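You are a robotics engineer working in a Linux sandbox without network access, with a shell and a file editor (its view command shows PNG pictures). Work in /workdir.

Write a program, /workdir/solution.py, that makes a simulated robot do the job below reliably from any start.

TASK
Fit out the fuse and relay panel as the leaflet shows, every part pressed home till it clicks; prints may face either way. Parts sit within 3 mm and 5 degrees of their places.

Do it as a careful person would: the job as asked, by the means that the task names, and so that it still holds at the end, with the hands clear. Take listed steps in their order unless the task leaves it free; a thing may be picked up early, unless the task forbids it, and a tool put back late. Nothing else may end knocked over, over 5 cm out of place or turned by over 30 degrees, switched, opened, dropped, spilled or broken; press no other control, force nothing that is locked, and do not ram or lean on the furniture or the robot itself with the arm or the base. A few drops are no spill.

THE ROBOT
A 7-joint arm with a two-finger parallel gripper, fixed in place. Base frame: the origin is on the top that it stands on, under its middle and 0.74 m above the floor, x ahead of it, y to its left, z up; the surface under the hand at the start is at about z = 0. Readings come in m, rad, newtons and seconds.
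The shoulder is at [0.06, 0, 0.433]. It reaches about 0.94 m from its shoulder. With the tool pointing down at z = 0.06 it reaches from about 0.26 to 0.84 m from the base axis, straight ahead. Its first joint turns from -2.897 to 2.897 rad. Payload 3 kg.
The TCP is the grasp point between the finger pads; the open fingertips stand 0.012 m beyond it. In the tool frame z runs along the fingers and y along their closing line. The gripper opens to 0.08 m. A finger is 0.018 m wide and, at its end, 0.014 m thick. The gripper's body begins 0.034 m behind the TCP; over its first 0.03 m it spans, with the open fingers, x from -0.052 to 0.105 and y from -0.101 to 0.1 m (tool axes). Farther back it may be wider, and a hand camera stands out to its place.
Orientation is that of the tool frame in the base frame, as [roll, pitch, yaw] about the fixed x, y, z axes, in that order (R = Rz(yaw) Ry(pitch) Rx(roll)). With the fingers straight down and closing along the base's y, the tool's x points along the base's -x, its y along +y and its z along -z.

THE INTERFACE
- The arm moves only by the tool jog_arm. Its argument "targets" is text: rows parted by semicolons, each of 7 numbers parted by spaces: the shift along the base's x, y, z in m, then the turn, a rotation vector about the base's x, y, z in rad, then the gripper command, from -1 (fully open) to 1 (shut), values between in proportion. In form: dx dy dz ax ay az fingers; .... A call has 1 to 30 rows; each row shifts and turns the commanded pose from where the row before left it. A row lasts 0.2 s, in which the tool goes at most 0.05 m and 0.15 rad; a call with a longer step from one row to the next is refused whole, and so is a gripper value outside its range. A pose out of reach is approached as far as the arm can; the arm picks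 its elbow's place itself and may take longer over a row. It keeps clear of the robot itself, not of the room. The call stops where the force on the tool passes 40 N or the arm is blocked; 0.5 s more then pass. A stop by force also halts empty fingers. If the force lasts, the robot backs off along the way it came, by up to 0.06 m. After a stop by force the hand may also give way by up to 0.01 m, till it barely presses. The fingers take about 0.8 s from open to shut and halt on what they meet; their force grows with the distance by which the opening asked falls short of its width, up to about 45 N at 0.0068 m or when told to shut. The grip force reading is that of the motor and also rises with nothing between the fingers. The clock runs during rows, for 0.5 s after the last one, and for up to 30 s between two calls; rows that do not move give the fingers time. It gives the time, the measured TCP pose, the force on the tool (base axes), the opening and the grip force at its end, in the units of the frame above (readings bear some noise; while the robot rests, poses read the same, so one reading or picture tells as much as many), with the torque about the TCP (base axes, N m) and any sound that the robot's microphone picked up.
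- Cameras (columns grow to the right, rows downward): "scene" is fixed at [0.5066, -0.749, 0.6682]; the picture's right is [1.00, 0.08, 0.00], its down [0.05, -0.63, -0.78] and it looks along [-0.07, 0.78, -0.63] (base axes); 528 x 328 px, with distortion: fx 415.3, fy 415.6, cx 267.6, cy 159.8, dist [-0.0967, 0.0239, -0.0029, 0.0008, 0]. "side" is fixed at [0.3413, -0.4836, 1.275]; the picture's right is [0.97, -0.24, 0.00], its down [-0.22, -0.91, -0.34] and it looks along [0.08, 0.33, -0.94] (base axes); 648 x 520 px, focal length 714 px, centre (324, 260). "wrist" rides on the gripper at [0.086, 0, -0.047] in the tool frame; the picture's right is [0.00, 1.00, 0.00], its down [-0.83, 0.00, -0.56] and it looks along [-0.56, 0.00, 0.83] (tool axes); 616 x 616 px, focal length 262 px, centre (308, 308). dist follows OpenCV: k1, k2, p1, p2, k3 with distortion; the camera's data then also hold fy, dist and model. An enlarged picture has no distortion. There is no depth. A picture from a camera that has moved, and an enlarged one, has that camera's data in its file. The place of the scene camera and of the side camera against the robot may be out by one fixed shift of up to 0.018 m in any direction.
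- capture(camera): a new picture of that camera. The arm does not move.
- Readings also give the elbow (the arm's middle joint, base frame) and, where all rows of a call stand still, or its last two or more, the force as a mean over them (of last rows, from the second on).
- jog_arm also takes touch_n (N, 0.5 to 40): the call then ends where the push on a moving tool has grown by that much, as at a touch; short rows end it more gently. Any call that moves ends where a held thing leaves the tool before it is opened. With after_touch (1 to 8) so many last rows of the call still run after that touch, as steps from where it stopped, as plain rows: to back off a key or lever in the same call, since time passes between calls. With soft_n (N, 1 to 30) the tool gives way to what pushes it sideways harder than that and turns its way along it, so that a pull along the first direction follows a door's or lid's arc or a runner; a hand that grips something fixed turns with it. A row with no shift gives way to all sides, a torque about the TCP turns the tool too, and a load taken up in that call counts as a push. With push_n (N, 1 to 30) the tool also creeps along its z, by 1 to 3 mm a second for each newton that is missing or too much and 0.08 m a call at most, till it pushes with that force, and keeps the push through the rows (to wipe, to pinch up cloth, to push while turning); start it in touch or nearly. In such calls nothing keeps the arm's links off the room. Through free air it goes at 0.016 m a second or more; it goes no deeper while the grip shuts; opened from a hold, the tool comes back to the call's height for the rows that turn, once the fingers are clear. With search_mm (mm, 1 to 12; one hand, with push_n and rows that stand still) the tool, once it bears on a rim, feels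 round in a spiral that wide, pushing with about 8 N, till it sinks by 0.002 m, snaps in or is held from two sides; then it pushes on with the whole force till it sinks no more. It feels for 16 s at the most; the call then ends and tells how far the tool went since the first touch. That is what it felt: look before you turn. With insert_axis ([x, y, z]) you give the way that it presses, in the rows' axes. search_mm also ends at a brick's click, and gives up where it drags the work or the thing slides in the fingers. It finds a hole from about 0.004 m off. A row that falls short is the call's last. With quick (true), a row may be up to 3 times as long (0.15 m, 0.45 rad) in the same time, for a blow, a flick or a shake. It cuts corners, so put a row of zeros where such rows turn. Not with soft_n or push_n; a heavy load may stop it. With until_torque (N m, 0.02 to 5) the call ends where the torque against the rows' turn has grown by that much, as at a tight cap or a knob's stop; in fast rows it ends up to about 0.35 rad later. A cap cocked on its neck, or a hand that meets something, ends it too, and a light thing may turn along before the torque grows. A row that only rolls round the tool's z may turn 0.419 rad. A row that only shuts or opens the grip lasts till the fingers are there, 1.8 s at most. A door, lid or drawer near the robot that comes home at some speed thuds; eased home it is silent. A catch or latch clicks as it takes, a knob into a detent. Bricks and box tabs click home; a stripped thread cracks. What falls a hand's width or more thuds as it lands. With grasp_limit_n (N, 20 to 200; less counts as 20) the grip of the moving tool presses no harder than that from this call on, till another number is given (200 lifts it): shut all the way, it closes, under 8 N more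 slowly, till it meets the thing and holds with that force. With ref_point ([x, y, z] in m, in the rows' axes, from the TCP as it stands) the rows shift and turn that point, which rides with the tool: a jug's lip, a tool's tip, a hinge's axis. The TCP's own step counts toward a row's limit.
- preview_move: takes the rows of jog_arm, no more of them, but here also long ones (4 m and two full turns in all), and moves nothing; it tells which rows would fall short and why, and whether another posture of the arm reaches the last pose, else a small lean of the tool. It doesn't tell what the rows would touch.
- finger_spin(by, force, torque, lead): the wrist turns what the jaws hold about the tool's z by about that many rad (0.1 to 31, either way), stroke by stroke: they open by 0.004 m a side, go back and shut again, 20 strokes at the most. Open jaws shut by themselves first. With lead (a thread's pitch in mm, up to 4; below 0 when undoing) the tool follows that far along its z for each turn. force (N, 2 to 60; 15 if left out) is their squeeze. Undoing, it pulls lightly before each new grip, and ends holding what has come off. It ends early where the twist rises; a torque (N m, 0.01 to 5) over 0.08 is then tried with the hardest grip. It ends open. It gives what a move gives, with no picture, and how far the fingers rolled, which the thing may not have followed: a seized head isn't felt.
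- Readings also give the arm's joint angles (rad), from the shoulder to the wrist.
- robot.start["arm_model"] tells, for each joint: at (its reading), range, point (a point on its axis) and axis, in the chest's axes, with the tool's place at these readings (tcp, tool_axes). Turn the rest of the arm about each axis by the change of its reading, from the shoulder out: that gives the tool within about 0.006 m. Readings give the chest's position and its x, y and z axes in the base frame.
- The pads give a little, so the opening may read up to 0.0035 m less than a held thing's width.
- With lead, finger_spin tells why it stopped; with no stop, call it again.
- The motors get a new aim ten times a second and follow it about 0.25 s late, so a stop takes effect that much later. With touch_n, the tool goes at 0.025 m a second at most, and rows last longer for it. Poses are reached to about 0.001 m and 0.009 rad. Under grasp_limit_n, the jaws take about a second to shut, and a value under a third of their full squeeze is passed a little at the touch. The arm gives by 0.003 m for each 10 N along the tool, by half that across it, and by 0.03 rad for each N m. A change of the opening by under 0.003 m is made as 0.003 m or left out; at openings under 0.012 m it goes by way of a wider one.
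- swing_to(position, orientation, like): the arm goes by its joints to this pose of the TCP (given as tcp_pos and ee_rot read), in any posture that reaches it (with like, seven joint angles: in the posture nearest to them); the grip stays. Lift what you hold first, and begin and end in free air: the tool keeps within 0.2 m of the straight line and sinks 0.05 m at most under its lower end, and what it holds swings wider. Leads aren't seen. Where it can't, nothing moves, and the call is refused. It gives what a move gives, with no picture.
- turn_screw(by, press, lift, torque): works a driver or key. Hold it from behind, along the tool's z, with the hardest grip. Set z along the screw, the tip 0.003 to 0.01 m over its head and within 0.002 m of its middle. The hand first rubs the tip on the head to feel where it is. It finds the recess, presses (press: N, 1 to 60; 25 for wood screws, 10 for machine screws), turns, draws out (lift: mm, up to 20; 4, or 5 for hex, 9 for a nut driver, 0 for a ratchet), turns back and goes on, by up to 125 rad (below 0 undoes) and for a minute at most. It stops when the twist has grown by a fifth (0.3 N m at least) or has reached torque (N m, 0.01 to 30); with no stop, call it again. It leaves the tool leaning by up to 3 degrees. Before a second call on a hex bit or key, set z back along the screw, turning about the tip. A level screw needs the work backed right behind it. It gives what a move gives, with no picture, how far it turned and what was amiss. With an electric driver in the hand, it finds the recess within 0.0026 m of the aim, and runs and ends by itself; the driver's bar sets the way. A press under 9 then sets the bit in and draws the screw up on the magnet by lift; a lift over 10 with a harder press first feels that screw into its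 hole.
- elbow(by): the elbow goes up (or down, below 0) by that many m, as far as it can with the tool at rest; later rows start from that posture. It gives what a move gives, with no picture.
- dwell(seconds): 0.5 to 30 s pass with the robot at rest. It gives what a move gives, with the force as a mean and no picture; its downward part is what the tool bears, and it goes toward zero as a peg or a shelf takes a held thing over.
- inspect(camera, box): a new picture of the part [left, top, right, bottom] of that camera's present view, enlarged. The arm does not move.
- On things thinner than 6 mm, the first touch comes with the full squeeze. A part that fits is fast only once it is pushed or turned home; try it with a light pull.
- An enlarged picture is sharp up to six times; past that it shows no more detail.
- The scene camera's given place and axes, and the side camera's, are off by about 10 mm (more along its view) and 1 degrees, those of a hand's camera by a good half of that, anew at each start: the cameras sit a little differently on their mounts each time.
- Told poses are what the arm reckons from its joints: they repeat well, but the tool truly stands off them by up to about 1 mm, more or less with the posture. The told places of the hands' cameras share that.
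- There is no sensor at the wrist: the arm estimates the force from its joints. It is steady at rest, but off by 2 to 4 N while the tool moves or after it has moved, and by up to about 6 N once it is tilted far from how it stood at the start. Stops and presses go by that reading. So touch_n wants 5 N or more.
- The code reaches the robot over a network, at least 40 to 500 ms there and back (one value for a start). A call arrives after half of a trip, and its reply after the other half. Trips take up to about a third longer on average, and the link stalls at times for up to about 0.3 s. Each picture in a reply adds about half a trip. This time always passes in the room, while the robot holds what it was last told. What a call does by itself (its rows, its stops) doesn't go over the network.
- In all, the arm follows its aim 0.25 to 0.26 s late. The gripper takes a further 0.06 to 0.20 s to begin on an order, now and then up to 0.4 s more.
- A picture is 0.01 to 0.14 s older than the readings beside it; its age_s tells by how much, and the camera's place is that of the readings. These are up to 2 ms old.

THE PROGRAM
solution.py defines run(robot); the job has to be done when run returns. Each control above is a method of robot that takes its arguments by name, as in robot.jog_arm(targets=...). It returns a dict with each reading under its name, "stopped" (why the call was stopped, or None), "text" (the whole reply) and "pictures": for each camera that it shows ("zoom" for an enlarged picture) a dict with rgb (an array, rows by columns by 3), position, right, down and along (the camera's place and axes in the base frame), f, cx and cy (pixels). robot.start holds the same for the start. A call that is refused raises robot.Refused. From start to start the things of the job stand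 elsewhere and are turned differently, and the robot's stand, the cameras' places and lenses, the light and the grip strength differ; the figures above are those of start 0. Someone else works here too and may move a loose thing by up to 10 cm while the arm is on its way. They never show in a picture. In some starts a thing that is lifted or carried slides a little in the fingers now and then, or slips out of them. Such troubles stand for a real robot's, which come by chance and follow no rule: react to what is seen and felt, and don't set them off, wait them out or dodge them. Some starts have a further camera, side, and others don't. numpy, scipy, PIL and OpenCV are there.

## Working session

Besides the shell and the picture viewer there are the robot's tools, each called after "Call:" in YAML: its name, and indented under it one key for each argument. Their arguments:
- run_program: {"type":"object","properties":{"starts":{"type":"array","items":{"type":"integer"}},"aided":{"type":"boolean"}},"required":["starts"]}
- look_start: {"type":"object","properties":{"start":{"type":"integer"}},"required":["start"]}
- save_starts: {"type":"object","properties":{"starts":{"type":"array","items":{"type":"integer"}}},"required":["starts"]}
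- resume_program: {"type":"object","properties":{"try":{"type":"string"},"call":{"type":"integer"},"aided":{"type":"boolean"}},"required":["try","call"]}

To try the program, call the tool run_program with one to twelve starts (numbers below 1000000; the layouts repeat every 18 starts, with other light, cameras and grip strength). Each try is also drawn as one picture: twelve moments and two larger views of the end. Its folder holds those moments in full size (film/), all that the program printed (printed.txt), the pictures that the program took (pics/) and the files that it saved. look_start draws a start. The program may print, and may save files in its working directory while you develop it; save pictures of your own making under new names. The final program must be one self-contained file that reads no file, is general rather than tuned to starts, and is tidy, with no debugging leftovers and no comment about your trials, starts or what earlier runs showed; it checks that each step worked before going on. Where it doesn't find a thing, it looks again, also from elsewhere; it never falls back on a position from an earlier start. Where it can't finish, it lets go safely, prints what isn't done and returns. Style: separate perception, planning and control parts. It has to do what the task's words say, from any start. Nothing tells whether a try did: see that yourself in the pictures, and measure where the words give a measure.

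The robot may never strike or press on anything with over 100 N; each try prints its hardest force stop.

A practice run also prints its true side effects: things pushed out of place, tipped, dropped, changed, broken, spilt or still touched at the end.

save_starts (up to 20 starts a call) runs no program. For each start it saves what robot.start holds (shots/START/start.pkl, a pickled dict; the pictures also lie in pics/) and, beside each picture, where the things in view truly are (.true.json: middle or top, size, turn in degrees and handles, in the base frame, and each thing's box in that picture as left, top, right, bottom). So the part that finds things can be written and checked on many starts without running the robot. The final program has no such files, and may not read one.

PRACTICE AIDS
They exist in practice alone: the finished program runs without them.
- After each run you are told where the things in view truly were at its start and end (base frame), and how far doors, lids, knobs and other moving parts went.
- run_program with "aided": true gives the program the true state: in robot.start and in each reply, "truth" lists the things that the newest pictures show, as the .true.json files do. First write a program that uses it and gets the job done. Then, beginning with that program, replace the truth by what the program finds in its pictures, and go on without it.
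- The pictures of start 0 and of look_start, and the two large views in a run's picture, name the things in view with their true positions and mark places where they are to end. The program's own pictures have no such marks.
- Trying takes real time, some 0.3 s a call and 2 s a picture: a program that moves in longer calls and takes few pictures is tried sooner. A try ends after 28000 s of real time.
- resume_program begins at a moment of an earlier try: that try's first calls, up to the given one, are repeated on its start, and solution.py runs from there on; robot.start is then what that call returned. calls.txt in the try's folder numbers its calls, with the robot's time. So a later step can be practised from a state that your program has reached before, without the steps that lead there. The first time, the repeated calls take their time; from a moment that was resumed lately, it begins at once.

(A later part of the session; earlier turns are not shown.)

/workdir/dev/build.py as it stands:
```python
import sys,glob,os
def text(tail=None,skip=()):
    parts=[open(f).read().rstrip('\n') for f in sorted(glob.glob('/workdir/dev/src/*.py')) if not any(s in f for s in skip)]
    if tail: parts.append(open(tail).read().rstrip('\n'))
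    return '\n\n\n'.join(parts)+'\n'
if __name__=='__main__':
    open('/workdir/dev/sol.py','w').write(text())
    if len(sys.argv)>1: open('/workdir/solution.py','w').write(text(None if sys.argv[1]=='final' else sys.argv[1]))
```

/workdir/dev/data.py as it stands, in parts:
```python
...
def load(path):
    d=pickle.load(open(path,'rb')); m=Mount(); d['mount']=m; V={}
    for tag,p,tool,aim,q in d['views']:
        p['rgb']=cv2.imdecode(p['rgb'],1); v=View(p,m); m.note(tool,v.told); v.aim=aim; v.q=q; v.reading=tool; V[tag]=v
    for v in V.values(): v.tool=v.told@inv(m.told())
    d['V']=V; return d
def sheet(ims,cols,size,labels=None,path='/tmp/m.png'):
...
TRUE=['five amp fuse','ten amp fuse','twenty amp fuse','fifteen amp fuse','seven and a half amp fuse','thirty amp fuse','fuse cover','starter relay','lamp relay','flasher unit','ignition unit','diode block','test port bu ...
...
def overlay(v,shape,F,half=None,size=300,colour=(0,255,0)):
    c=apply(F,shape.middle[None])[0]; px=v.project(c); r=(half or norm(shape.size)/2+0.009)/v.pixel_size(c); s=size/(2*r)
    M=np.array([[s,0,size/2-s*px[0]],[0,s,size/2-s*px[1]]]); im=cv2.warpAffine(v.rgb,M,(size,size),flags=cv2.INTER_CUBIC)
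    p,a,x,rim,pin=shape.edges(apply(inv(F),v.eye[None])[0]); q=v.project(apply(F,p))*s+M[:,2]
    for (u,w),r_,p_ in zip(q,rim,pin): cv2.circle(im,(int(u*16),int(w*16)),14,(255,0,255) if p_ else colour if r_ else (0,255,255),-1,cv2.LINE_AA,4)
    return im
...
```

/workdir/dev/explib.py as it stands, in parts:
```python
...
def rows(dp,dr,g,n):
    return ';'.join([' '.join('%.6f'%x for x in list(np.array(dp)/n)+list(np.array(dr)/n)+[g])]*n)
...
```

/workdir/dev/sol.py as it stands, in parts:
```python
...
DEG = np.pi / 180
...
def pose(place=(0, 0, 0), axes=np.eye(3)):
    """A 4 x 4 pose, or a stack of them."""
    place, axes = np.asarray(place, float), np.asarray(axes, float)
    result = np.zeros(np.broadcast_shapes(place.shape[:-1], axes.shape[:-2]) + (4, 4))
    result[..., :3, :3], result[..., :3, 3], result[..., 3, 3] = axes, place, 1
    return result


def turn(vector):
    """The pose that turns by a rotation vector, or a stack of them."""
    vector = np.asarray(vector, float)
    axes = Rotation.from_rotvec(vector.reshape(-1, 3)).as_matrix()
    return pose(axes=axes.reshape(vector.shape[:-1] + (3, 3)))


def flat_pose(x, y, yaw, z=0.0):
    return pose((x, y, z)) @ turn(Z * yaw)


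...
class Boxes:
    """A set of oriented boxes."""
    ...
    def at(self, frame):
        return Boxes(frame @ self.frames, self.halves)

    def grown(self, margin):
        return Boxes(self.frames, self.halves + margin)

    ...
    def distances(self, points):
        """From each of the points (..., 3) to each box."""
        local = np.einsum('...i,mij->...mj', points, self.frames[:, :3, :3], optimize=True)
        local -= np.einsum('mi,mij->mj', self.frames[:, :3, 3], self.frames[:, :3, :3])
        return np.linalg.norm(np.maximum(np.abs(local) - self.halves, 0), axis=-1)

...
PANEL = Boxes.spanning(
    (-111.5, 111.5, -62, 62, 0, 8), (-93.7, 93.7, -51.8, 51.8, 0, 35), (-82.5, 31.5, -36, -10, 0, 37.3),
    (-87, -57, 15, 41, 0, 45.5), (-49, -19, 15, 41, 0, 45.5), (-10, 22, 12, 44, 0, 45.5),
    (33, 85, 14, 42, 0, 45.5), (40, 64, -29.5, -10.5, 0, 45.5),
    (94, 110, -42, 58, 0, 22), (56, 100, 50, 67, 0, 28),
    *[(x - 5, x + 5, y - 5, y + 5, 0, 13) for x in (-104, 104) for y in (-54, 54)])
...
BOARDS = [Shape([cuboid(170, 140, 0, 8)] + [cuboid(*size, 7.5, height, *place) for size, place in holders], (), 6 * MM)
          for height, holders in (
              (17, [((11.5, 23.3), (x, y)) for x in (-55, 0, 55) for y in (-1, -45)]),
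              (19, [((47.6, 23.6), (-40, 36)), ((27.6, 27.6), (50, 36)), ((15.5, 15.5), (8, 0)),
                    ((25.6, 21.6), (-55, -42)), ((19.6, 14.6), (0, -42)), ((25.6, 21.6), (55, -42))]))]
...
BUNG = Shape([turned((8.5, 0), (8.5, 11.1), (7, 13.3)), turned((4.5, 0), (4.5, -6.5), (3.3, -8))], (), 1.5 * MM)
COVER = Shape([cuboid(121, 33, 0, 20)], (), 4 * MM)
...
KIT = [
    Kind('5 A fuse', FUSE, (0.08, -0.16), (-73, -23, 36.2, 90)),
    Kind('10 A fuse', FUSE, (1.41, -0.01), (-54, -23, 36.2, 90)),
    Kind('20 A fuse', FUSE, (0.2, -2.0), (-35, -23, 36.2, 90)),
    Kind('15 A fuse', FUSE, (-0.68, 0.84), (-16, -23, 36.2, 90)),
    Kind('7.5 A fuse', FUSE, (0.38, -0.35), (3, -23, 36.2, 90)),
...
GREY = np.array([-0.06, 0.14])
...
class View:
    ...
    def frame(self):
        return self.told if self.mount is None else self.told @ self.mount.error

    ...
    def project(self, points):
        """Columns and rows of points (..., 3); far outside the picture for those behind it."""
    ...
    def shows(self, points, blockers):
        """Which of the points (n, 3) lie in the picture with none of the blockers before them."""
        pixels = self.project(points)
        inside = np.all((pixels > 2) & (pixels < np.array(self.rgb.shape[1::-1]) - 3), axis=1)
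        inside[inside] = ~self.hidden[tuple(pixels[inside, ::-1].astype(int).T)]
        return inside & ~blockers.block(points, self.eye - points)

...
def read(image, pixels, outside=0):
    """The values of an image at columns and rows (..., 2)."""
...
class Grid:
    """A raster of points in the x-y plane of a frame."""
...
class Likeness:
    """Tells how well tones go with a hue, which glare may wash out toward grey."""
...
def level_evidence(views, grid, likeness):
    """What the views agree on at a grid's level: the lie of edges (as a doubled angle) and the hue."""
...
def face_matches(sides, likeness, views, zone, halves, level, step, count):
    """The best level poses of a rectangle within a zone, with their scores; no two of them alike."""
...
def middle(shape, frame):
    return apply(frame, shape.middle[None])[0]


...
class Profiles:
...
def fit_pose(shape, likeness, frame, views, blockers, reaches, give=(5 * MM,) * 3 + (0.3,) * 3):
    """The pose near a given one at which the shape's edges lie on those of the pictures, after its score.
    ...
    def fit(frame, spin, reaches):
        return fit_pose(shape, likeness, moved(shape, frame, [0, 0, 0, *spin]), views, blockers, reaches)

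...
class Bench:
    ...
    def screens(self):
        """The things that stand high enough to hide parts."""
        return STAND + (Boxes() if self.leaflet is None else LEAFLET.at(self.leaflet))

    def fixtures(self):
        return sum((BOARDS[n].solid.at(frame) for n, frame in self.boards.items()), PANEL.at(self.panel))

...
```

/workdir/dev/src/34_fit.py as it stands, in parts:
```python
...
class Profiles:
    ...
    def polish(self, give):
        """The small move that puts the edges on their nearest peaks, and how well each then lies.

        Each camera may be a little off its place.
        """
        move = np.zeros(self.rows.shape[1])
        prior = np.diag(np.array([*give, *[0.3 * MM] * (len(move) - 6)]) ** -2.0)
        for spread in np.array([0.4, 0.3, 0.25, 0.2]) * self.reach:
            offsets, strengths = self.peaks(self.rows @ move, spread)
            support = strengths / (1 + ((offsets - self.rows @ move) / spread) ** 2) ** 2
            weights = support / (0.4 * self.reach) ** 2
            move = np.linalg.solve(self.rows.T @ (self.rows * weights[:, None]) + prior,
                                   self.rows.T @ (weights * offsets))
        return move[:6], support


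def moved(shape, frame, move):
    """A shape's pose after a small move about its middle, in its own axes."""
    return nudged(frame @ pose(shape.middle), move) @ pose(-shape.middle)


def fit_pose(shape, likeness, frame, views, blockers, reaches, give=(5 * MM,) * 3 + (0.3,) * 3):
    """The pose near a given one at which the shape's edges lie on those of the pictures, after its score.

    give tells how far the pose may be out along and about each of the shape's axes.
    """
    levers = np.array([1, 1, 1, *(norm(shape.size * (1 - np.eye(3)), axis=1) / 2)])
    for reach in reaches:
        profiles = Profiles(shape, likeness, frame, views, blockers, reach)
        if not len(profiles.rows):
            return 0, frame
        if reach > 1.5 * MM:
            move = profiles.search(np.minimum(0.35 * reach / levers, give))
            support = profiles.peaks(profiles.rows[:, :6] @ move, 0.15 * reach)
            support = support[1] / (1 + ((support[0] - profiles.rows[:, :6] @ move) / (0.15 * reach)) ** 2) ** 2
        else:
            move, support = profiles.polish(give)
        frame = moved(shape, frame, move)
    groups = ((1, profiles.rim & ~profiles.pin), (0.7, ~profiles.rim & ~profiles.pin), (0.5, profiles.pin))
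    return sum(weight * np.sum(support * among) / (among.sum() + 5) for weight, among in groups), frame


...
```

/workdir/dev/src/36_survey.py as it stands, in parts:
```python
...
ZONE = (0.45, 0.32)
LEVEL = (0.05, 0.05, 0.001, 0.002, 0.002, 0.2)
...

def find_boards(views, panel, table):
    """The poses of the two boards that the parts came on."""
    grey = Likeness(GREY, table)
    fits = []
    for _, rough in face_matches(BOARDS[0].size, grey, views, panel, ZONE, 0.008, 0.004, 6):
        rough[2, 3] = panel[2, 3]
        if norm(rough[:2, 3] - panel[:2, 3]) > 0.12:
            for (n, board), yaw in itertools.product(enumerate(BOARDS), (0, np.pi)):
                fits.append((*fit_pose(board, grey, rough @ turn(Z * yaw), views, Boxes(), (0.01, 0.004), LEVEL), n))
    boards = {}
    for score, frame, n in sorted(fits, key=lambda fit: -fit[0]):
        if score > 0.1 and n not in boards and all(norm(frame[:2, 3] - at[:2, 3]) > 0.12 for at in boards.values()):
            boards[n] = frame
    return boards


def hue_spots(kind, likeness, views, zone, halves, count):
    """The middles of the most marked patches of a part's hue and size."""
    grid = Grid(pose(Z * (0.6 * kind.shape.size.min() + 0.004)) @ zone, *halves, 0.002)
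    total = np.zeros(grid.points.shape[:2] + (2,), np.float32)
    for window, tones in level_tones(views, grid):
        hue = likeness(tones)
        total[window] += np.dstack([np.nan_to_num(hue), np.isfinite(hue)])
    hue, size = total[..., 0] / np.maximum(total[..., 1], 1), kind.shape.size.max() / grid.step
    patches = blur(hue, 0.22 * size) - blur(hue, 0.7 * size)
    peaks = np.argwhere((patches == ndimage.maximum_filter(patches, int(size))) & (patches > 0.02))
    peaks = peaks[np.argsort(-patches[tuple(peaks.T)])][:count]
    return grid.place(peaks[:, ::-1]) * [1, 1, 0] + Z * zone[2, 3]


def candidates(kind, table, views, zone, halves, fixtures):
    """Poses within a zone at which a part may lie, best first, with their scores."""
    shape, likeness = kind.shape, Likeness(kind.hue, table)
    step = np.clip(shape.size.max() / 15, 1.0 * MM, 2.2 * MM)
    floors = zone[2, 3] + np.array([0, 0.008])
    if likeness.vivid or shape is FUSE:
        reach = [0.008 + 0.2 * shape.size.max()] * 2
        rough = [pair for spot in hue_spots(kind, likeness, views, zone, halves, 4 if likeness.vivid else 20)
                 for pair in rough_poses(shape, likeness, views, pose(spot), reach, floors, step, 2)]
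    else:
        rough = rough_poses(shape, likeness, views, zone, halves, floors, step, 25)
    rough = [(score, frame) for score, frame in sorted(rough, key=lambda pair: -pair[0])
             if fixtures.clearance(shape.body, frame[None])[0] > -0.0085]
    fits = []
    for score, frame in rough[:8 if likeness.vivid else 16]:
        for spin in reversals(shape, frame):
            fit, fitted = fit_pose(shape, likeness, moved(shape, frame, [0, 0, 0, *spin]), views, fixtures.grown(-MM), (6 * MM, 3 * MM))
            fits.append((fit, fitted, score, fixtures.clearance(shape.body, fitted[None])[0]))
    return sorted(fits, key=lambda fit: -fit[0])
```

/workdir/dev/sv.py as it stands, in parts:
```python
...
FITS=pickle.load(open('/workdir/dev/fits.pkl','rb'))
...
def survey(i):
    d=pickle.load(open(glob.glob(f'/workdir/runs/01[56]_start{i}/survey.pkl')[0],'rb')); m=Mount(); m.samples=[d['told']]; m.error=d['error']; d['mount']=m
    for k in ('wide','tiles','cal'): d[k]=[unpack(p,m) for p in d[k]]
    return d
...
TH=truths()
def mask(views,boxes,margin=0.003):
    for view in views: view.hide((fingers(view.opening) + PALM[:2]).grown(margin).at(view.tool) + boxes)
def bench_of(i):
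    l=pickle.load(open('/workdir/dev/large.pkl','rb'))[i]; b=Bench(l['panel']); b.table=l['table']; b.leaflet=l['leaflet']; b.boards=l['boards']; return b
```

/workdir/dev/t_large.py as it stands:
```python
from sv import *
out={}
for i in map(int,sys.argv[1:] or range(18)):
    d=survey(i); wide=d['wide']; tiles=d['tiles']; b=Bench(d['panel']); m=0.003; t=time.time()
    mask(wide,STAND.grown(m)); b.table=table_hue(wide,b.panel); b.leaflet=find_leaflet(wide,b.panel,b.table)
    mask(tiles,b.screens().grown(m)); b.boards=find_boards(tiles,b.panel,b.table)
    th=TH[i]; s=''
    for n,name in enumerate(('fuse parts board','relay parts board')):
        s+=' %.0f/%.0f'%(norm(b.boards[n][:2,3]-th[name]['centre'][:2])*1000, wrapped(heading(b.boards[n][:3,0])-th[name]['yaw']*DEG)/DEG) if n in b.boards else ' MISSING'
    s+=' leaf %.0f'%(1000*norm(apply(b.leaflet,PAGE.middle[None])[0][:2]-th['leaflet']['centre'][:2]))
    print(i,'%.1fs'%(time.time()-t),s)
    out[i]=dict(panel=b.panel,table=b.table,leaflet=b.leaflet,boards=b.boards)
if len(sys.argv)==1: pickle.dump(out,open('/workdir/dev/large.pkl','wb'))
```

```bash
cd /workdir/dev; cat > /tmp/t.py <<'EOF'
import sys; sys.path.insert(0,'/workdir/dev')
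from sv import *
def holder_contrast(board,frame,views,grey):
    grid=Grid(frame@pose(Z*board.size[2]),0.08,0.065,0.0015)
    edges=norm(level_evidence(views,grid,grey)[...,:2],axis=2)
    near=board.solid[1:].at(frame).distances(grid.points).min(axis=2)
    return edges[near<0.001].mean()-edges[near>0.005].mean()
for i in range(18):
    d=survey(i); b=bench_of(i); tiles=d['tiles']; mask(tiles,b.screens().grown(0.003)); grey=Likeness(GREY,b.table); s=''
    for n,name in enumerate(('fuse parts board','relay parts board')):
        t=TH[i][name]; F=flat_pose(*t['centre'][:2],t['yaw']*DEG,b.panel[2,3])
        s+=' | '+' '.join('%5.2f'%holder_contrast(BOARDS[m],F@turn(Z*yaw),tiles,grey) for m in (n,1-n) for yaw in (0,np.pi))
    print(i,s)
EOF
OMP_NUM_THREADS=1 python3 /tmp/t.py
```

```text
0  |  0.62  0.20  0.15  0.14 |  0.40  0.22  0.16 -0.03
1  |  0.61  0.15  0.13  0.03 |  0.45  0.28  0.16 -0.03
2  |  0.60  0.20  0.11  0.06 |  0.30  0.17  0.14 -0.07
3  |  0.42  0.26  0.13  0.05 |  0.41  0.22  0.14 -0.03
4  |  0.67  0.24  0.17  0.08 |  0.41  0.21  0.19 -0.02
5  |  0.67  0.21  0.12  0.05 |  0.41  0.22  0.18 -0.01
6  |  0.69  0.19  0.15  0.07 |  0.40  0.23  0.16 -0.05
7  |  0.68  0.17  0.12  0.06 |  0.37  0.25  0.13 -0.06
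8  |  0.65  0.18  0.14  0.05 |  0.39  0.26  0.13 -0.03
9  |  0.67  0.23  0.17  0.08 |  0.36  0.23  0.11 -0.00
10  |  0.61  0.17  0.23  0.04 |  0.36  0.22  0.14 -0.09
11  |  0.65  0.17  0.12  0.03 |  0.39  0.24  0.13 -0.03
12  |  0.68  0.18  0.14  0.05 |  0.38  0.23  0.13  0.01
13  |  0.62  0.15  0.13  0.04 |  0.41  0.23  0.13 -0.07
14  |  0.57  0.22  0.21  0.12 |  0.34  0.20  0.22  0.09
15  |  0.53  0.22  0.21  0.08 |  0.39  0.19  0.12 -0.05
16  |  0.56  0.19  0.02  0.01 |  0.36  0.21  0.15 -0.02
17  |  0.43  0.16 -0.03  0.05 |  0.42  0.23  0.18 -0.02
```

```bash
cd /workdir/dev; python3 - <<'EOF'
p='src/36_survey.py'; s=open(p).read()
a=s.index('def find_boards'); b=s.index('def hue_spots')
s=s[:a]+'''def holder_contrast(board, frame, views, grey):
    """By how much more edges show on a board's holders than between them."""
    grid = Grid(frame @ pose(Z * board.size[2]), 0.08, 0.065, 0.0015)
    edges = norm(level_evidence(views, grid, grey)[..., :2], axis=2)
    away = board.solid[1:].at(frame).distances(grid.points).min(axis=2)
    return edges[away < 0.001].mean() - edges[away > 0.005].mean()


def find_boards(views, panel, table):
    """The poses of the two boards that the parts came on."""
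    grey = Likeness(GREY, table)
    fits = []
    for _, rough in face_matches(BOARDS[0].size, grey, views, panel, ZONE, 0.008, 0.004, 6):
        rough[2, 3] = panel[2, 3]
        if norm(rough[:2, 3] - panel[:2, 3]) > 0.12:
            for (n, board), yaw in itertools.product(enumerate(BOARDS), (0, np.pi)):
                score, frame = fit_pose(board, grey, rough @ turn(Z * yaw), views, Boxes(), (0.01, 0.004), LEVEL)
                fits.append((score + holder_contrast(board, frame, views, grey), frame, n))
    boards = {}
    for score, frame, n in sorted(fits, key=lambda fit: -fit[0]):
        if score > 0.4 and n not in boards and all(norm(frame[:2, 3] - at[:2, 3]) > 0.12 for at in boards.values()):
            boards[n] = frame
    return boards


'''+s[b:]
open(p,'w').write(s)
EOF
python3 build.py; OMP_NUM_THREADS=1 python3 t_large.py | tr '\n' ';'
cat > t_cand.py <<'EOF'
from sv import *
out={}
for i in map(int,sys.argv[2:]):
    d=survey(i); b=bench_of(i); tiles=d['tiles']; mask(tiles,b.screens().grown(0.003)); t=time.time(); s=''
    for k,name in zip(KIT,TRUE):
        C=candidates(k,b.table,tiles,b.panel,ZONE,b.fixtures()); G=FITS[i,k.name]['G']; c=middle(k.shape,G)
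        C=[(*x,norm(middle(k.shape,x[1])-c)) for x in C]; out[i,k.name]=C
        ok=[x for x in C if x[4]<0.012]; bad=[x for x in C if x[4]>0.02]
        s+=' %s %.2f/%.2f'%(k.name[:4].replace(' ',''),ok[0][0] if ok else 0,bad[0][0] if bad else 0)+('*' if not ok or (bad and bad[0][0]>ok[0][0]) else ' ')
    print('%2d %.0fs'%(i,time.time()-t),s,flush=True)
pickle.dump(out,open(f'/tmp/cand{sys.argv[1]}.pkl','wb'))
EOF
export OMP_NUM_THREADS=1; python3 t_cand.py a 0 1 2 3 4 5 6 7 8 > /tmp/a.txt & python3 t_cand.py b 9 10 11 12 13 14 15 16 17 > /tmp/b.txt; wait; echo; cat /tmp/a.txt /tmp/b.txt
```

```text
0 1.8s  1/0 1/0 leaf 21;1 1.7s  1/0 1/-1 leaf 22;2 1.6s  1/0 2/0 leaf 20;3 1.7s  1/-0 1/-0 leaf 21;4 1.7s  1/0 1/0 leaf 23;5 1.6s  1/0 2/-0 leaf 23;6 1.7s  1/0 1/0 leaf 21;7 1.7s  0/0 1/0 leaf 21;8 1.6s  1/0 1/-0 leaf 22;9 1.5s  1/-0 1/0 leaf 20;10 1.6s  1/0 2/0 leaf 23;11 1.6s  1/0 1/-0 leaf 21;12 1.6s  1/0 1/-0 leaf 21;13 1.6s  1/0 2/0 leaf 20;14 1.5s  2/0 2/-0 leaf 22;15 1.5s  0/0 0/-0 leaf 21;16 1.5s  2/-0 2/-0 leaf 23;17 1.6s  2/0 1/0 leaf 23;
 0 14s  5A 0.63/0.80* 10A 0.72/0.36  20A 0.81/0.22  15A 0.44/0.43  7.5 0.67/0.24  30A 0.92/0.38  fuse 0.25/0.29* star 0.47/0.33  lamp 0.43/0.43* flas 0.47/0.27  igni 0.50/0.15  diod 0.60/0.42  test 0.57/0.29 
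 1 15s  5A 0.65/0.75* 10A 0.73/0.42  20A 0.66/0.19  15A 0.58/0.31  7.5 0.69/0.32  30A 0.59/0.35  fuse 0.27/0.28* star 0.50/0.16  lamp 0.37/0.37* flas 0.34/0.30  igni 0.51/0.21  diod 0.51/0.41  test 0.59/0.26 
 2 15s  5A 0.65/0.58  10A 0.65/0.41  20A 0.45/0.17  15A 0.60/0.20  7.5 0.57/0.36  30A 0.46/0.40  fuse 0.18/0.20* star 0.48/0.32  lamp 0.35/0.29  flas 0.46/0.24  igni 0.34/0.16  diod 0.49/0.18  test 0.59/0.29 
 3 14s  5A 0.50/0.62* 10A 0.48/0.38  20A 0.47/0.08  15A 0.50/0.35  7.5 0.76/0.41  30A 0.46/0.33  fuse 0.21/0.26* star 0.43/0.24  lamp 0.31/0.31* flas 0.29/0.16  igni 0.36/0.28  diod 0.63/0.29  test 0.59/0.23 
 4 14s  5A 0.74/0.73  10A 0.90/0.37  20A 0.57/0.14  15A 0.53/0.27  7.5 0.67/0.35  30A 0.60/0.30  fuse 0.26/0.27* star 0.59/0.27  lamp 0.42/0.35  flas 0.32/0.16  igni 0.53/0.23  diod 0.61/0.22  test 0.70/0.33 
 5 15s  5A 0.58/0.62* 10A 0.72/0.35  20A 0.76/0.22  15A 0.61/0.27  7.5 0.00/0.27* 30A 0.50/0.40  fuse 0.21/0.29* star 0.43/0.22  lamp 0.41/0.43* flas 0.34/0.18  igni 0.46/0.19  diod 0.69/0.55  test 0.53/0.32 
 6 15s  5A 0.66/0.60  10A 0.94/0.50  20A 0.81/0.16  15A 0.50/0.40  7.5 0.65/0.25  30A 0.56/0.41  fuse 0.38/0.31  star 0.53/0.22  lamp 0.41/0.40  flas 0.32/0.26  igni 0.61/0.07  diod 0.70/0.18  test 0.61/0.22 
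 7 14s  5A 0.70/0.76* 10A 0.80/0.35  20A 0.63/0.16  15A 0.46/0.22  7.5 0.64/0.40  30A 0.77/0.27  fuse 0.24/0.29* star 0.44/0.27  lamp 0.42/0.28  flas 0.33/0.25  igni 0.41/0.05  diod 0.50/0.57* test 0.40/0.26 
 8 14s  5A 0.42/0.52* 10A 0.43/0.27  20A 0.55/0.11  15A 0.32/0.28  7.5 0.44/0.26  30A 0.43/0.35  fuse 0.25/0.30* star 0.48/0.15  lamp 0.24/0.33* flas 0.22/0.16  igni 0.29/0.23  diod 0.42/0.16  test 0.28/0.22 
 9 14s  5A 0.73/0.81* 10A 0.79/0.37  20A 0.77/0.32  15A 0.57/0.29  7.5 0.78/0.36  30A 0.41/0.44* fuse 0.27/0.26  star 0.56/0.20  lamp 0.44/0.36  flas 0.38/0.19  igni 0.63/0.37  diod 0.69/0.30  test 0.69/0.26 
10 14s  5A 0.00/0.53* 10A 0.83/0.44  20A 0.74/0.29  15A 0.48/0.20  7.5 0.58/0.40  30A 0.43/0.36  fuse 0.27/0.37* star 0.39/0.23  lamp 0.63/0.44  flas 0.41/0.28  igni 0.36/0.12  diod 0.55/0.22  test 0.61/0.23 
11 14s  5A 0.77/0.58  10A 0.70/0.39  20A 0.68/0.12  15A 0.76/0.27  7.5 0.70/0.39  30A 0.82/0.33  fuse 0.21/0.13  star 0.46/0.30  lamp 0.43/0.43* flas 0.37/0.20  igni 0.45/0.11  diod 0.57/0.42  test 0.52/0.25 
12 14s  5A 0.51/0.57* 10A 0.66/0.38  20A 0.69/0.13  15A 0.48/0.33  7.5 0.85/0.34  30A 0.59/0.48  fuse 0.31/0.38* star 0.54/0.31  lamp 0.43/0.38  flas 0.36/0.15  igni 0.48/0.35  diod 0.80/0.25  test 0.65/0.33 
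13 15s  5A 0.54/0.74* 10A 0.77/0.35  20A 0.62/0.19  15A 0.51/0.31  7.5 0.69/0.35  30A 0.59/0.36  fuse 0.28/0.34* star 0.45/0.16  lamp 0.42/0.65* flas 0.41/0.16  igni 0.48/0.06  diod 0.54/0.32  test 0.52/0.24 
14 15s  5A 0.92/0.80  10A 0.85/0.39  20A 0.72/0.15  15A 0.60/0.43  7.5 0.88/0.34  30A 0.81/0.47  fuse 0.26/0.39* star 0.68/0.38  lamp 0.47/0.36  flas 0.37/0.30  igni 0.78/0.13  diod 0.83/0.25  test 0.78/0.40 
15 15s  5A 0.80/0.76  10A 1.00/0.51  20A 0.47/0.22  15A 0.77/0.35  7.5 0.84/0.35  30A 0.64/0.37  fuse 0.26/0.16  star 0.44/0.36  lamp 0.44/0.41  flas 0.41/0.25  igni 0.54/0.18  diod 0.46/0.26  test 0.59/0.31 
16 14s  5A 0.48/0.55* 10A 0.47/0.47  20A 0.45/0.16  15A 0.52/0.34  7.5 0.57/0.25  30A 0.84/0.30  fuse 0.33/0.26  star 0.54/0.15  lamp 0.44/0.30  flas 0.36/0.22  igni 0.43/0.17  diod 0.42/0.49* test 0.62/0.22 
17 14s  5A 0.77/0.52  10A 0.63/0.42  20A 0.62/0.13  15A 0.36/0.33  7.5 0.00/0.35* 30A 0.48/0.35  fuse 0.20/0.31* star 0.46/0.38  lamp 0.39/0.39  flas 0.33/0.26  igni 0.49/0.28  diod 0.57/0.24  test 0.58/0.24 
```

```bash
cd /workdir/dev; cat > /tmp/t.py <<'EOF'
import sys; sys.path.insert(0,'/workdir/dev')
from sv import *
C={**pickle.load(open('/tmp/canda.pkl','rb')),**pickle.load(open('/tmp/candb.pkl','rb'))}
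ims=[];lab=[]
for i in range(18):
    d=survey(i); b=bench_of(i); mask(d['tiles'],b.screens())
    for k in KIT:
        c=C[i,k.name]; ok=[x for x in c if x[4]<0.012]
        def near(x): return min((norm(middle(k.shape,x[1])-middle(o.shape,FITS[i,o.name]['G'])),o.name) for o in KIT)
        bad=[x for x in c if x[4]>0.02 and near(x)[0]>0.015]
        if not ok or (bad and bad[0][0]>0.9*ok[0][0]):
            for x,tag in ((bad[0],'B'),(ok[0] if ok else (0,FITS[i,k.name]['G'],0,0),'ok')):
                m=middle(k.shape,x[1]); vs=[v for v in d['tiles'] if v.shows(m[None],Boxes())[0]]
                if not vs: continue
                v=min(vs,key=lambda v:norm(v.project(m)-308))
                ims.append(overlay(v,k.shape,x[1],size=150)); lab.append('%d %s %s %.2f %.2f'%(i,k.name[:3],tag,x[0],x[2]))
print(len(ims)); sheet(ims,12,150,lab,path='/tmp/a.png')
EOF
OMP_NUM_THREADS=1 python3 /tmp/t.py
```

```text
80
```

View /tmp/a.png

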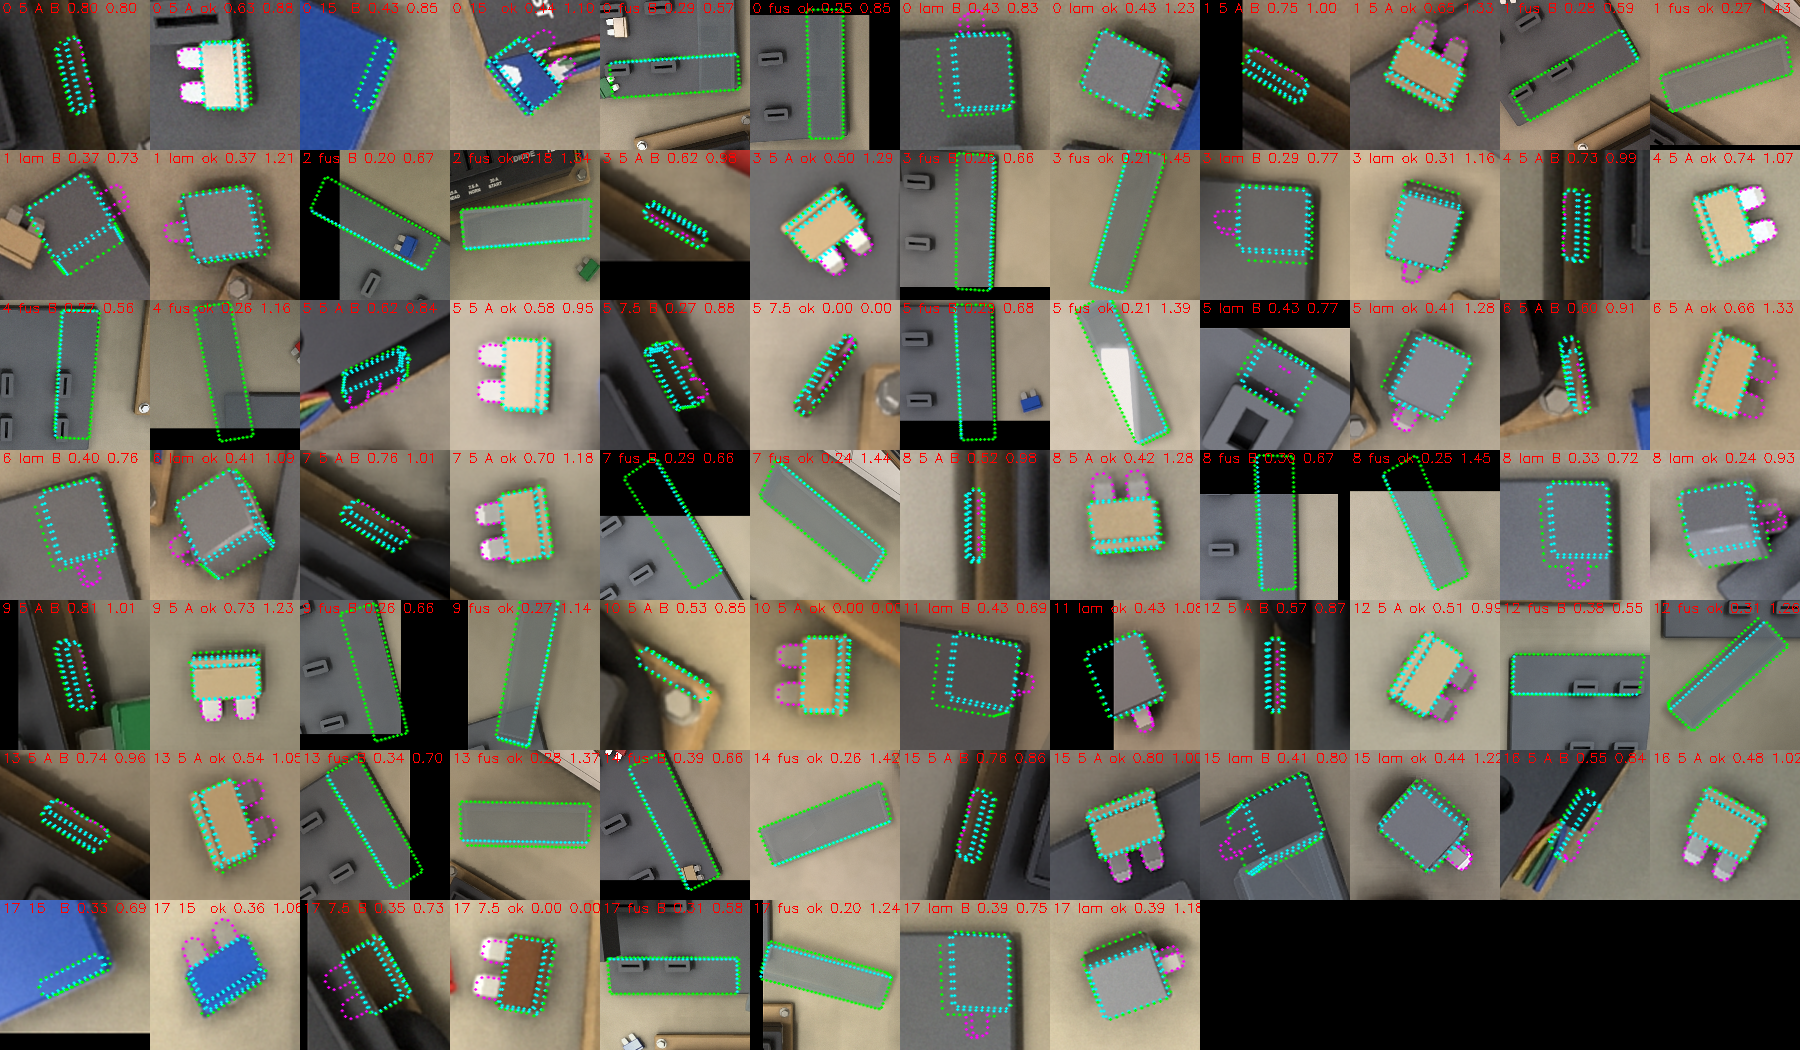

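```bash
cd /workdir/dev; python3 - <<'EOF'
p='src/34_fit.py'; s=open(p).read()
s=s.replace('''    groups = ((1, profiles.rim & ~profiles.pin), (0.7, ~profiles.rim & ~profiles.pin), (0.5, profiles.pin))
    return sum(weight * np.sum(support * among) / (among.sum() + 5) for weight, among in groups), frame
''','''    return profiles.score(support), frame
''')
s=s.replace('''        return move[:6], support

''','''        return move[:6], support

    def score(self, support):
        """Sums up how well the edges lie; the outline counts only as far as it shows on all sides."""
        def mean(among):
            return np.sum(support * among) / (among.sum() + 5)

        outline = self.rim & ~self.pin
        facing = np.concatenate([self.rows[:, :3], -self.rows[:, :3]], axis=1).argmax(axis=1)
        sides = [outline & (facing == n) for n in range(6)]
        weakest = sorted(mean(side) for side in sides if side.sum() > 0.04 * outline.sum())[:2]
        return (mean(outline) + sum(weakest) / 2) / 2 + 0.7 * mean(~self.rim & ~self.pin) + 0.5 * mean(self.pin)

''')
open(p,'w').write(s)
p='src/36_survey.py'; s=open(p).read()
s=s.replace("return sorted(fits, key=lambda fit: -fit[0])","return sorted(fits, key=lambda fit: -fit[0] * fit[2])")
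open(p,'w').write(s)
s=open('t_cand.py').read().replace("mask(tiles,b.screens().grown(0.003))","mask(tiles,b.screens().grown(0.003)+PANEL.at(b.panel).grown(-0.002))")
s=s.replace("C=[(*x,","C=[(x[0]*x[2],*x[1:],").replace("bad=[x for x in C if x[4]>0.02]","bad=[x for x in C if x[4]>0.02 and min(norm(middle(k.shape,x[1])-middle(o.shape,FITS[i,o.name]['G']))-0.3*o.shape.size.max() for o in KIT)>0.008]")
open('t_cand.py','w').write(s)
EOF
python3 build.py
export OMP_NUM_THREADS=1; python3 t_cand.py a 0 1 2 3 4 5 6 7 8 > /tmp/a.txt & python3 t_cand.py b 9 10 11 12 13 14 15 16 17 > /tmp/b.txt; wait; echo; cat /tmp/a.txt /tmp/b.txt
```

```text
 0 15s  5A 0.52/0.38  10A 0.79/0.00  20A 1.03/0.00  15A 0.00/0.22* 7.5 0.70/0.00  30A 1.23/0.00  fuse 0.18/0.12  star 0.52/0.00  lamp 0.50/0.34  flas 0.53/0.13  igni 0.62/0.02  diod 0.75/0.00  test 0.57/0.00 
 1 15s  5A 0.79/0.23  10A 0.97/0.00  20A 0.73/0.00  15A 0.62/0.21  7.5 0.83/0.00  30A 0.76/0.00  fuse 0.33/0.11  star 0.63/0.00  lamp 0.40/0.23  flas 0.36/0.12  igni 0.67/0.11  diod 0.63/0.20  test 0.60/0.00 
 2 15s  5A 0.62/0.29  10A 0.86/0.00  20A 0.30/0.00  15A 0.73/0.12  7.5 0.61/0.11  30A 0.53/0.00  fuse 0.18/0.08  star 0.65/0.03  lamp 0.38/0.18  flas 0.45/0.00  igni 0.34/0.07  diod 0.56/0.00  test 0.57/0.00 
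 3 13s  5A 0.58/0.26  10A 0.28/0.00  20A 0.53/0.00  15A 0.61/0.18  7.5 0.92/0.00  30A 0.51/0.00  fuse 0.22/0.12  star 0.52/0.12  lamp 0.34/0.14  flas 0.25/0.07  igni 0.43/0.01  diod 0.77/0.00  test 0.60/0.00 
 4 14s  5A 0.70/0.28  10A 1.20/0.00  20A 0.66/0.00  15A 0.61/0.14  7.5 0.89/0.00  30A 0.70/0.00  fuse 0.20/0.12  star 0.68/0.00  lamp 0.45/0.16  flas 0.28/0.09  igni 0.57/0.02  diod 0.78/0.00  test 0.67/0.00 
 5 17s  5A 0.51/0.17  10A 0.85/0.00  20A 1.01/0.00  15A 0.65/0.19  7.5 0.27/0.09  30A 0.63/0.00  fuse 0.23/0.11  star 0.52/0.03  lamp 0.49/0.28  flas 0.39/0.00  igni 0.62/0.06  diod 0.82/0.00  test 0.50/0.00 
 6 15s  5A 0.81/0.15  10A 1.21/0.00  20A 1.10/0.00  15A 0.56/0.20  7.5 0.63/0.13  30A 0.67/0.00  fuse 0.22/0.12  star 0.64/0.00  lamp 0.41/0.25  flas 0.31/0.09  igni 0.79/0.03  diod 0.89/0.00  test 0.59/0.00 
 7 16s  5A 0.75/0.26  10A 1.08/0.00  20A 0.84/0.00  15A 0.36/0.13  7.5 0.72/0.00  30A 1.05/0.00  fuse 0.21/0.12  star 0.44/0.00  lamp 0.42/0.14  flas 0.34/0.06  igni 0.47/0.01  diod 0.52/0.00  test 0.39/0.10 
 8 15s  5A 0.48/0.28  10A 0.54/0.00  20A 0.52/0.00  15A 0.32/0.15  7.5 0.51/0.08  30A 0.47/0.00  fuse 0.29/0.14  star 0.59/0.05  lamp 0.20/0.19  flas 0.14/0.09  igni 0.39/0.17  diod 0.49/0.00  test 0.26/0.06 
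 9 14s  5A 0.83/0.14  10A 1.04/0.00  20A 0.92/0.00  15A 0.63/0.15  7.5 0.98/0.16  30A 0.28/0.00  fuse 0.26/0.10  star 0.64/0.00  lamp 0.49/0.20  flas 0.30/0.00  igni 0.76/0.01  diod 0.64/0.17  test 0.68/0.00 
10 14s  5A 0.39/0.17  10A 1.13/0.00  20A 0.95/0.00  15A 0.54/0.13  7.5 0.55/0.00  30A 0.23/0.00  fuse 0.31/0.15  star 0.38/0.00  lamp 0.55/0.23  flas 0.38/0.10  igni 0.45/0.04  diod 0.71/0.00  test 0.63/0.00 
11 14s  5A 0.87/0.24  10A 0.94/0.00  20A 0.89/0.00  15A 0.86/0.14  7.5 0.79/0.00  30A 1.05/0.00  fuse 0.21/0.03  star 0.45/0.00  lamp 0.44/0.29  flas 0.39/0.05  igni 0.50/0.04  diod 0.64/0.13  test 0.52/0.00 
12 14s  5A 0.48/0.45  10A 0.89/0.00  20A 0.93/0.00  15A 0.52/0.18  7.5 1.05/0.10  30A 0.71/0.00  fuse 0.32/0.16  star 0.63/0.18  lamp 0.46/0.08  flas 0.37/0.07  igni 0.58/0.03  diod 1.02/0.00  test 0.68/0.29 
13 14s  5A 0.52/0.35  10A 1.04/0.00  20A 0.60/0.00  15A 0.56/0.15  7.5 0.74/0.15  30A 0.75/0.00  fuse 0.32/0.16  star 0.51/0.07  lamp 0.42/0.21  flas 0.40/0.07  igni 0.62/0.01  diod 0.59/0.00  test 0.53/0.00 
14 17s  5A 1.15/0.35  10A 1.15/0.00  20A 0.96/0.00  15A 0.57/0.26  7.5 1.00/0.16  30A 1.05/0.00  fuse 0.31/0.19  star 0.75/0.00  lamp 0.40/0.21  flas 0.38/0.07  igni 0.96/0.03  diod 1.03/0.00  test 0.84/0.00 
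15 16s  5A 0.74/0.24  10A 1.31/0.00  20A 0.53/0.00  15A 0.97/0.21  7.5 0.99/0.16  30A 0.82/0.00  fuse 0.20/0.06  star 0.44/0.09  lamp 0.51/0.22  flas 0.36/0.11  igni 0.61/0.05  diod 0.60/0.11  test 0.55/0.16 
16 15s  5A 0.44/0.19  10A 0.55/0.00  20A 0.53/0.00  15A 0.63/0.18  7.5 0.48/0.17  30A 1.16/0.00  fuse 0.34/0.11  star 0.62/0.06  lamp 0.47/0.11  flas 0.38/0.08  igni 0.58/0.05  diod 0.52/0.00  test 0.65/0.00 
17 16s  5A 0.86/0.14  10A 0.64/0.00  20A 0.83/0.00  15A 0.34/0.15  7.5 0.38/0.00  30A 0.55/0.00  fuse 0.23/0.12  star 0.52/0.06  lamp 0.43/0.29  flas 0.35/0.15  igni 0.67/0.25  diod 0.59/0.00  test 0.58/0.00 
```

```bash
cd /workdir/dev; cat > /tmp/t.py <<'EOF'
import sys; sys.path.insert(0,'/workdir/dev')
from sv import *
C={**pickle.load(open('/tmp/canda.pkl','rb')),**pickle.load(open('/tmp/candb.pkl','rb'))}
E=[]
for i in range(18):
    for k in KIT:
        c=C[i,k.name]; G=FITS[i,k.name]['G']
        if c[0][4]>0.012: print(i,k.name,'top wrong',[(round(x[0],2),round(x[4]*1000)) for x in c[:5]]); continue
        F=c[0][1]; ang=np.arccos(np.clip(F[:3,2]@G[:3,2],-1,1))/DEG
        if k.shape is COVER: ang=np.arccos(abs(F[:3,0]@G[:3,0]))/DEG
        roll=np.arccos(min(1,abs(F[:3,0]@G[:3,0])))/DEG if k.shape is not BUNG else 0
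        E.append((c[0][4]*1000,ang))
        if c[0][4]>0.004 or ang>15 or roll>20: print('   ',i,k.name,'%.1f mm %.0f deg roll %.0f'%(c[0][4]*1000,ang,roll),'%.2f'%c[0][0])
print(np.percentile(E,[50,90,97],axis=0))
EOF
OMP_NUM_THREADS=1 python3 /tmp/t.py
```

```text
0 15 A fuse top wrong [(np.float64(0.22), 188), (np.float64(0.22), 189), (np.float64(0.22), 187), (np.float64(0.21), 190), (np.float64(0.21), 168)]
    0 ignition unit 0.7 mm 178 deg roll 1 0.62
    1 30 A fuse 0.7 mm 28 deg roll 2 0.76
    2 diode block 2.7 mm 178 deg roll 5 0.56
    2 test port bung 4.8 mm 8 deg roll 0 0.57
3 10 A fuse top wrong [(np.float64(0.35), 185), (np.float64(0.33), 182), (np.float64(0.28), 1), (np.float64(0.27), 184), (np.float64(0.25), 183)]
    3 7.5 A fuse 6.8 mm 2 deg roll 8 0.92
    4 fuse cover 4.1 mm 2 deg roll 2 0.20
    5 30 A fuse 0.9 mm 164 deg roll 12 0.63
7 diode block top wrong [(np.float64(0.6), 667), (np.float64(0.58), 667), (np.float64(0.52), 2), (np.float64(0.41), 2), (np.float64(0.33), 671)]
    8 lamp relay 1.7 mm 3 deg roll 26 0.20
    8 flasher unit 8.8 mm 87 deg roll 85 0.14
    8 ignition unit 1.6 mm 175 deg roll 1 0.39
    8 diode block 1.0 mm 171 deg roll 4 0.49
9 30 A fuse top wrong [(np.float64(0.3), 95), (np.float64(0.28), 91), (np.float64(0.28), 2), (np.float64(0.27), 2), (np.float64(0.26), 94)]
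    9 fuse cover 5.0 mm 7 deg roll 7 0.26
    9 starter relay 2.2 mm 1 deg roll 86 0.64
    9 flasher unit 5.4 mm 175 deg roll 71 0.30
10 30 A fuse top wrong [(np.float64(0.28), 265), (np.float64(0.26), 267), (np.float64(0.23), 1), (np.float64(0.21), 260), (np.float64(0.2), 1)]
13 lamp relay top wrong [(np.float64(0.85), 89), (np.float64(0.84), 89), (np.float64(0.8), 89), (np.float64(0.77), 88), (np.float64(0.6), 89)]
    16 7.5 A fuse 1.0 mm 38 deg roll 7 0.48
    16 fuse cover 6.4 mm 2 deg roll 2 0.34
16 diode block top wrong [(np.float64(0.56), 483), (np.float64(0.52), 2), (np.float64(0.49), 483), (np.float64(0.39), 5), (np.float64(0.39), 5)]
[[ 0.973  2.299]
 [ 2.527  7.731]
 [ 3.66  49.144]]
```

```bash
cd /workdir/dev; cat > /tmp/t.py <<'EOF'
import sys; sys.path.insert(0,'/workdir/dev')
from sv import *
C={**pickle.load(open('/tmp/canda.pkl','rb')),**pickle.load(open('/tmp/candb.pkl','rb'))}
ims=[];lab=[]
for i,n,j in ((13,8,0),(13,9,0),(8,9,0),(8,8,0),(9,9,0),(0,3,None)):
    d=survey(i); b=bench_of(i); mask(d['tiles'],b.screens()); k=KIT[n]; F=C[i,k.name][j][1] if j is not None else FITS[i,k.name]['G']; m=middle(k.shape,F)
    vs=[v for v in d['tiles'] if v.shows(m[None],Boxes())[0]]
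    print(i,k.name,len(vs),(m*1000).round(),C[i,k.name][0][2:])
    for v in (vs*6)[:6]: ims.append(overlay(v,k.shape,F,size=200)); lab.append(f'{i} {k.name}')
sheet(ims,6,200,lab,path='/tmp/a.png')
EOF
OMP_NUM_THREADS=1 python3 /tmp/t.py
```

```text
13 lamp relay 2 [644. 161.  21.] (np.float32(1.4241835), np.float64(0.03), np.float64(0.08866214974172743))
13 flasher unit 2 [643. 161.  11.] (np.float32(1.0612025), np.float64(0.03), np.float64(0.0012712682002528964))
8 flasher unit 3 [ 260. -686.    9.] (np.float32(0.7409301), np.float64(-0.0025020951406771047), np.float64(0.0088243849005565))
8 lamp relay 4 [ 176. -538.   13.] (np.float32(0.92656267), np.float64(-0.003129420501843616), np.float64(0.001743691466497004))
9 flasher unit 2 [ 759. -262.   11.] (np.float32(0.951573), np.float64(0.003586530389429991), np.float64(0.005364014573530298))
0 15 A fuse 4 [ 555. -159.   10.] (np.float32(0.8808758), np.float64(0.02915150623989797), np.float64(0.188110505531288))
```

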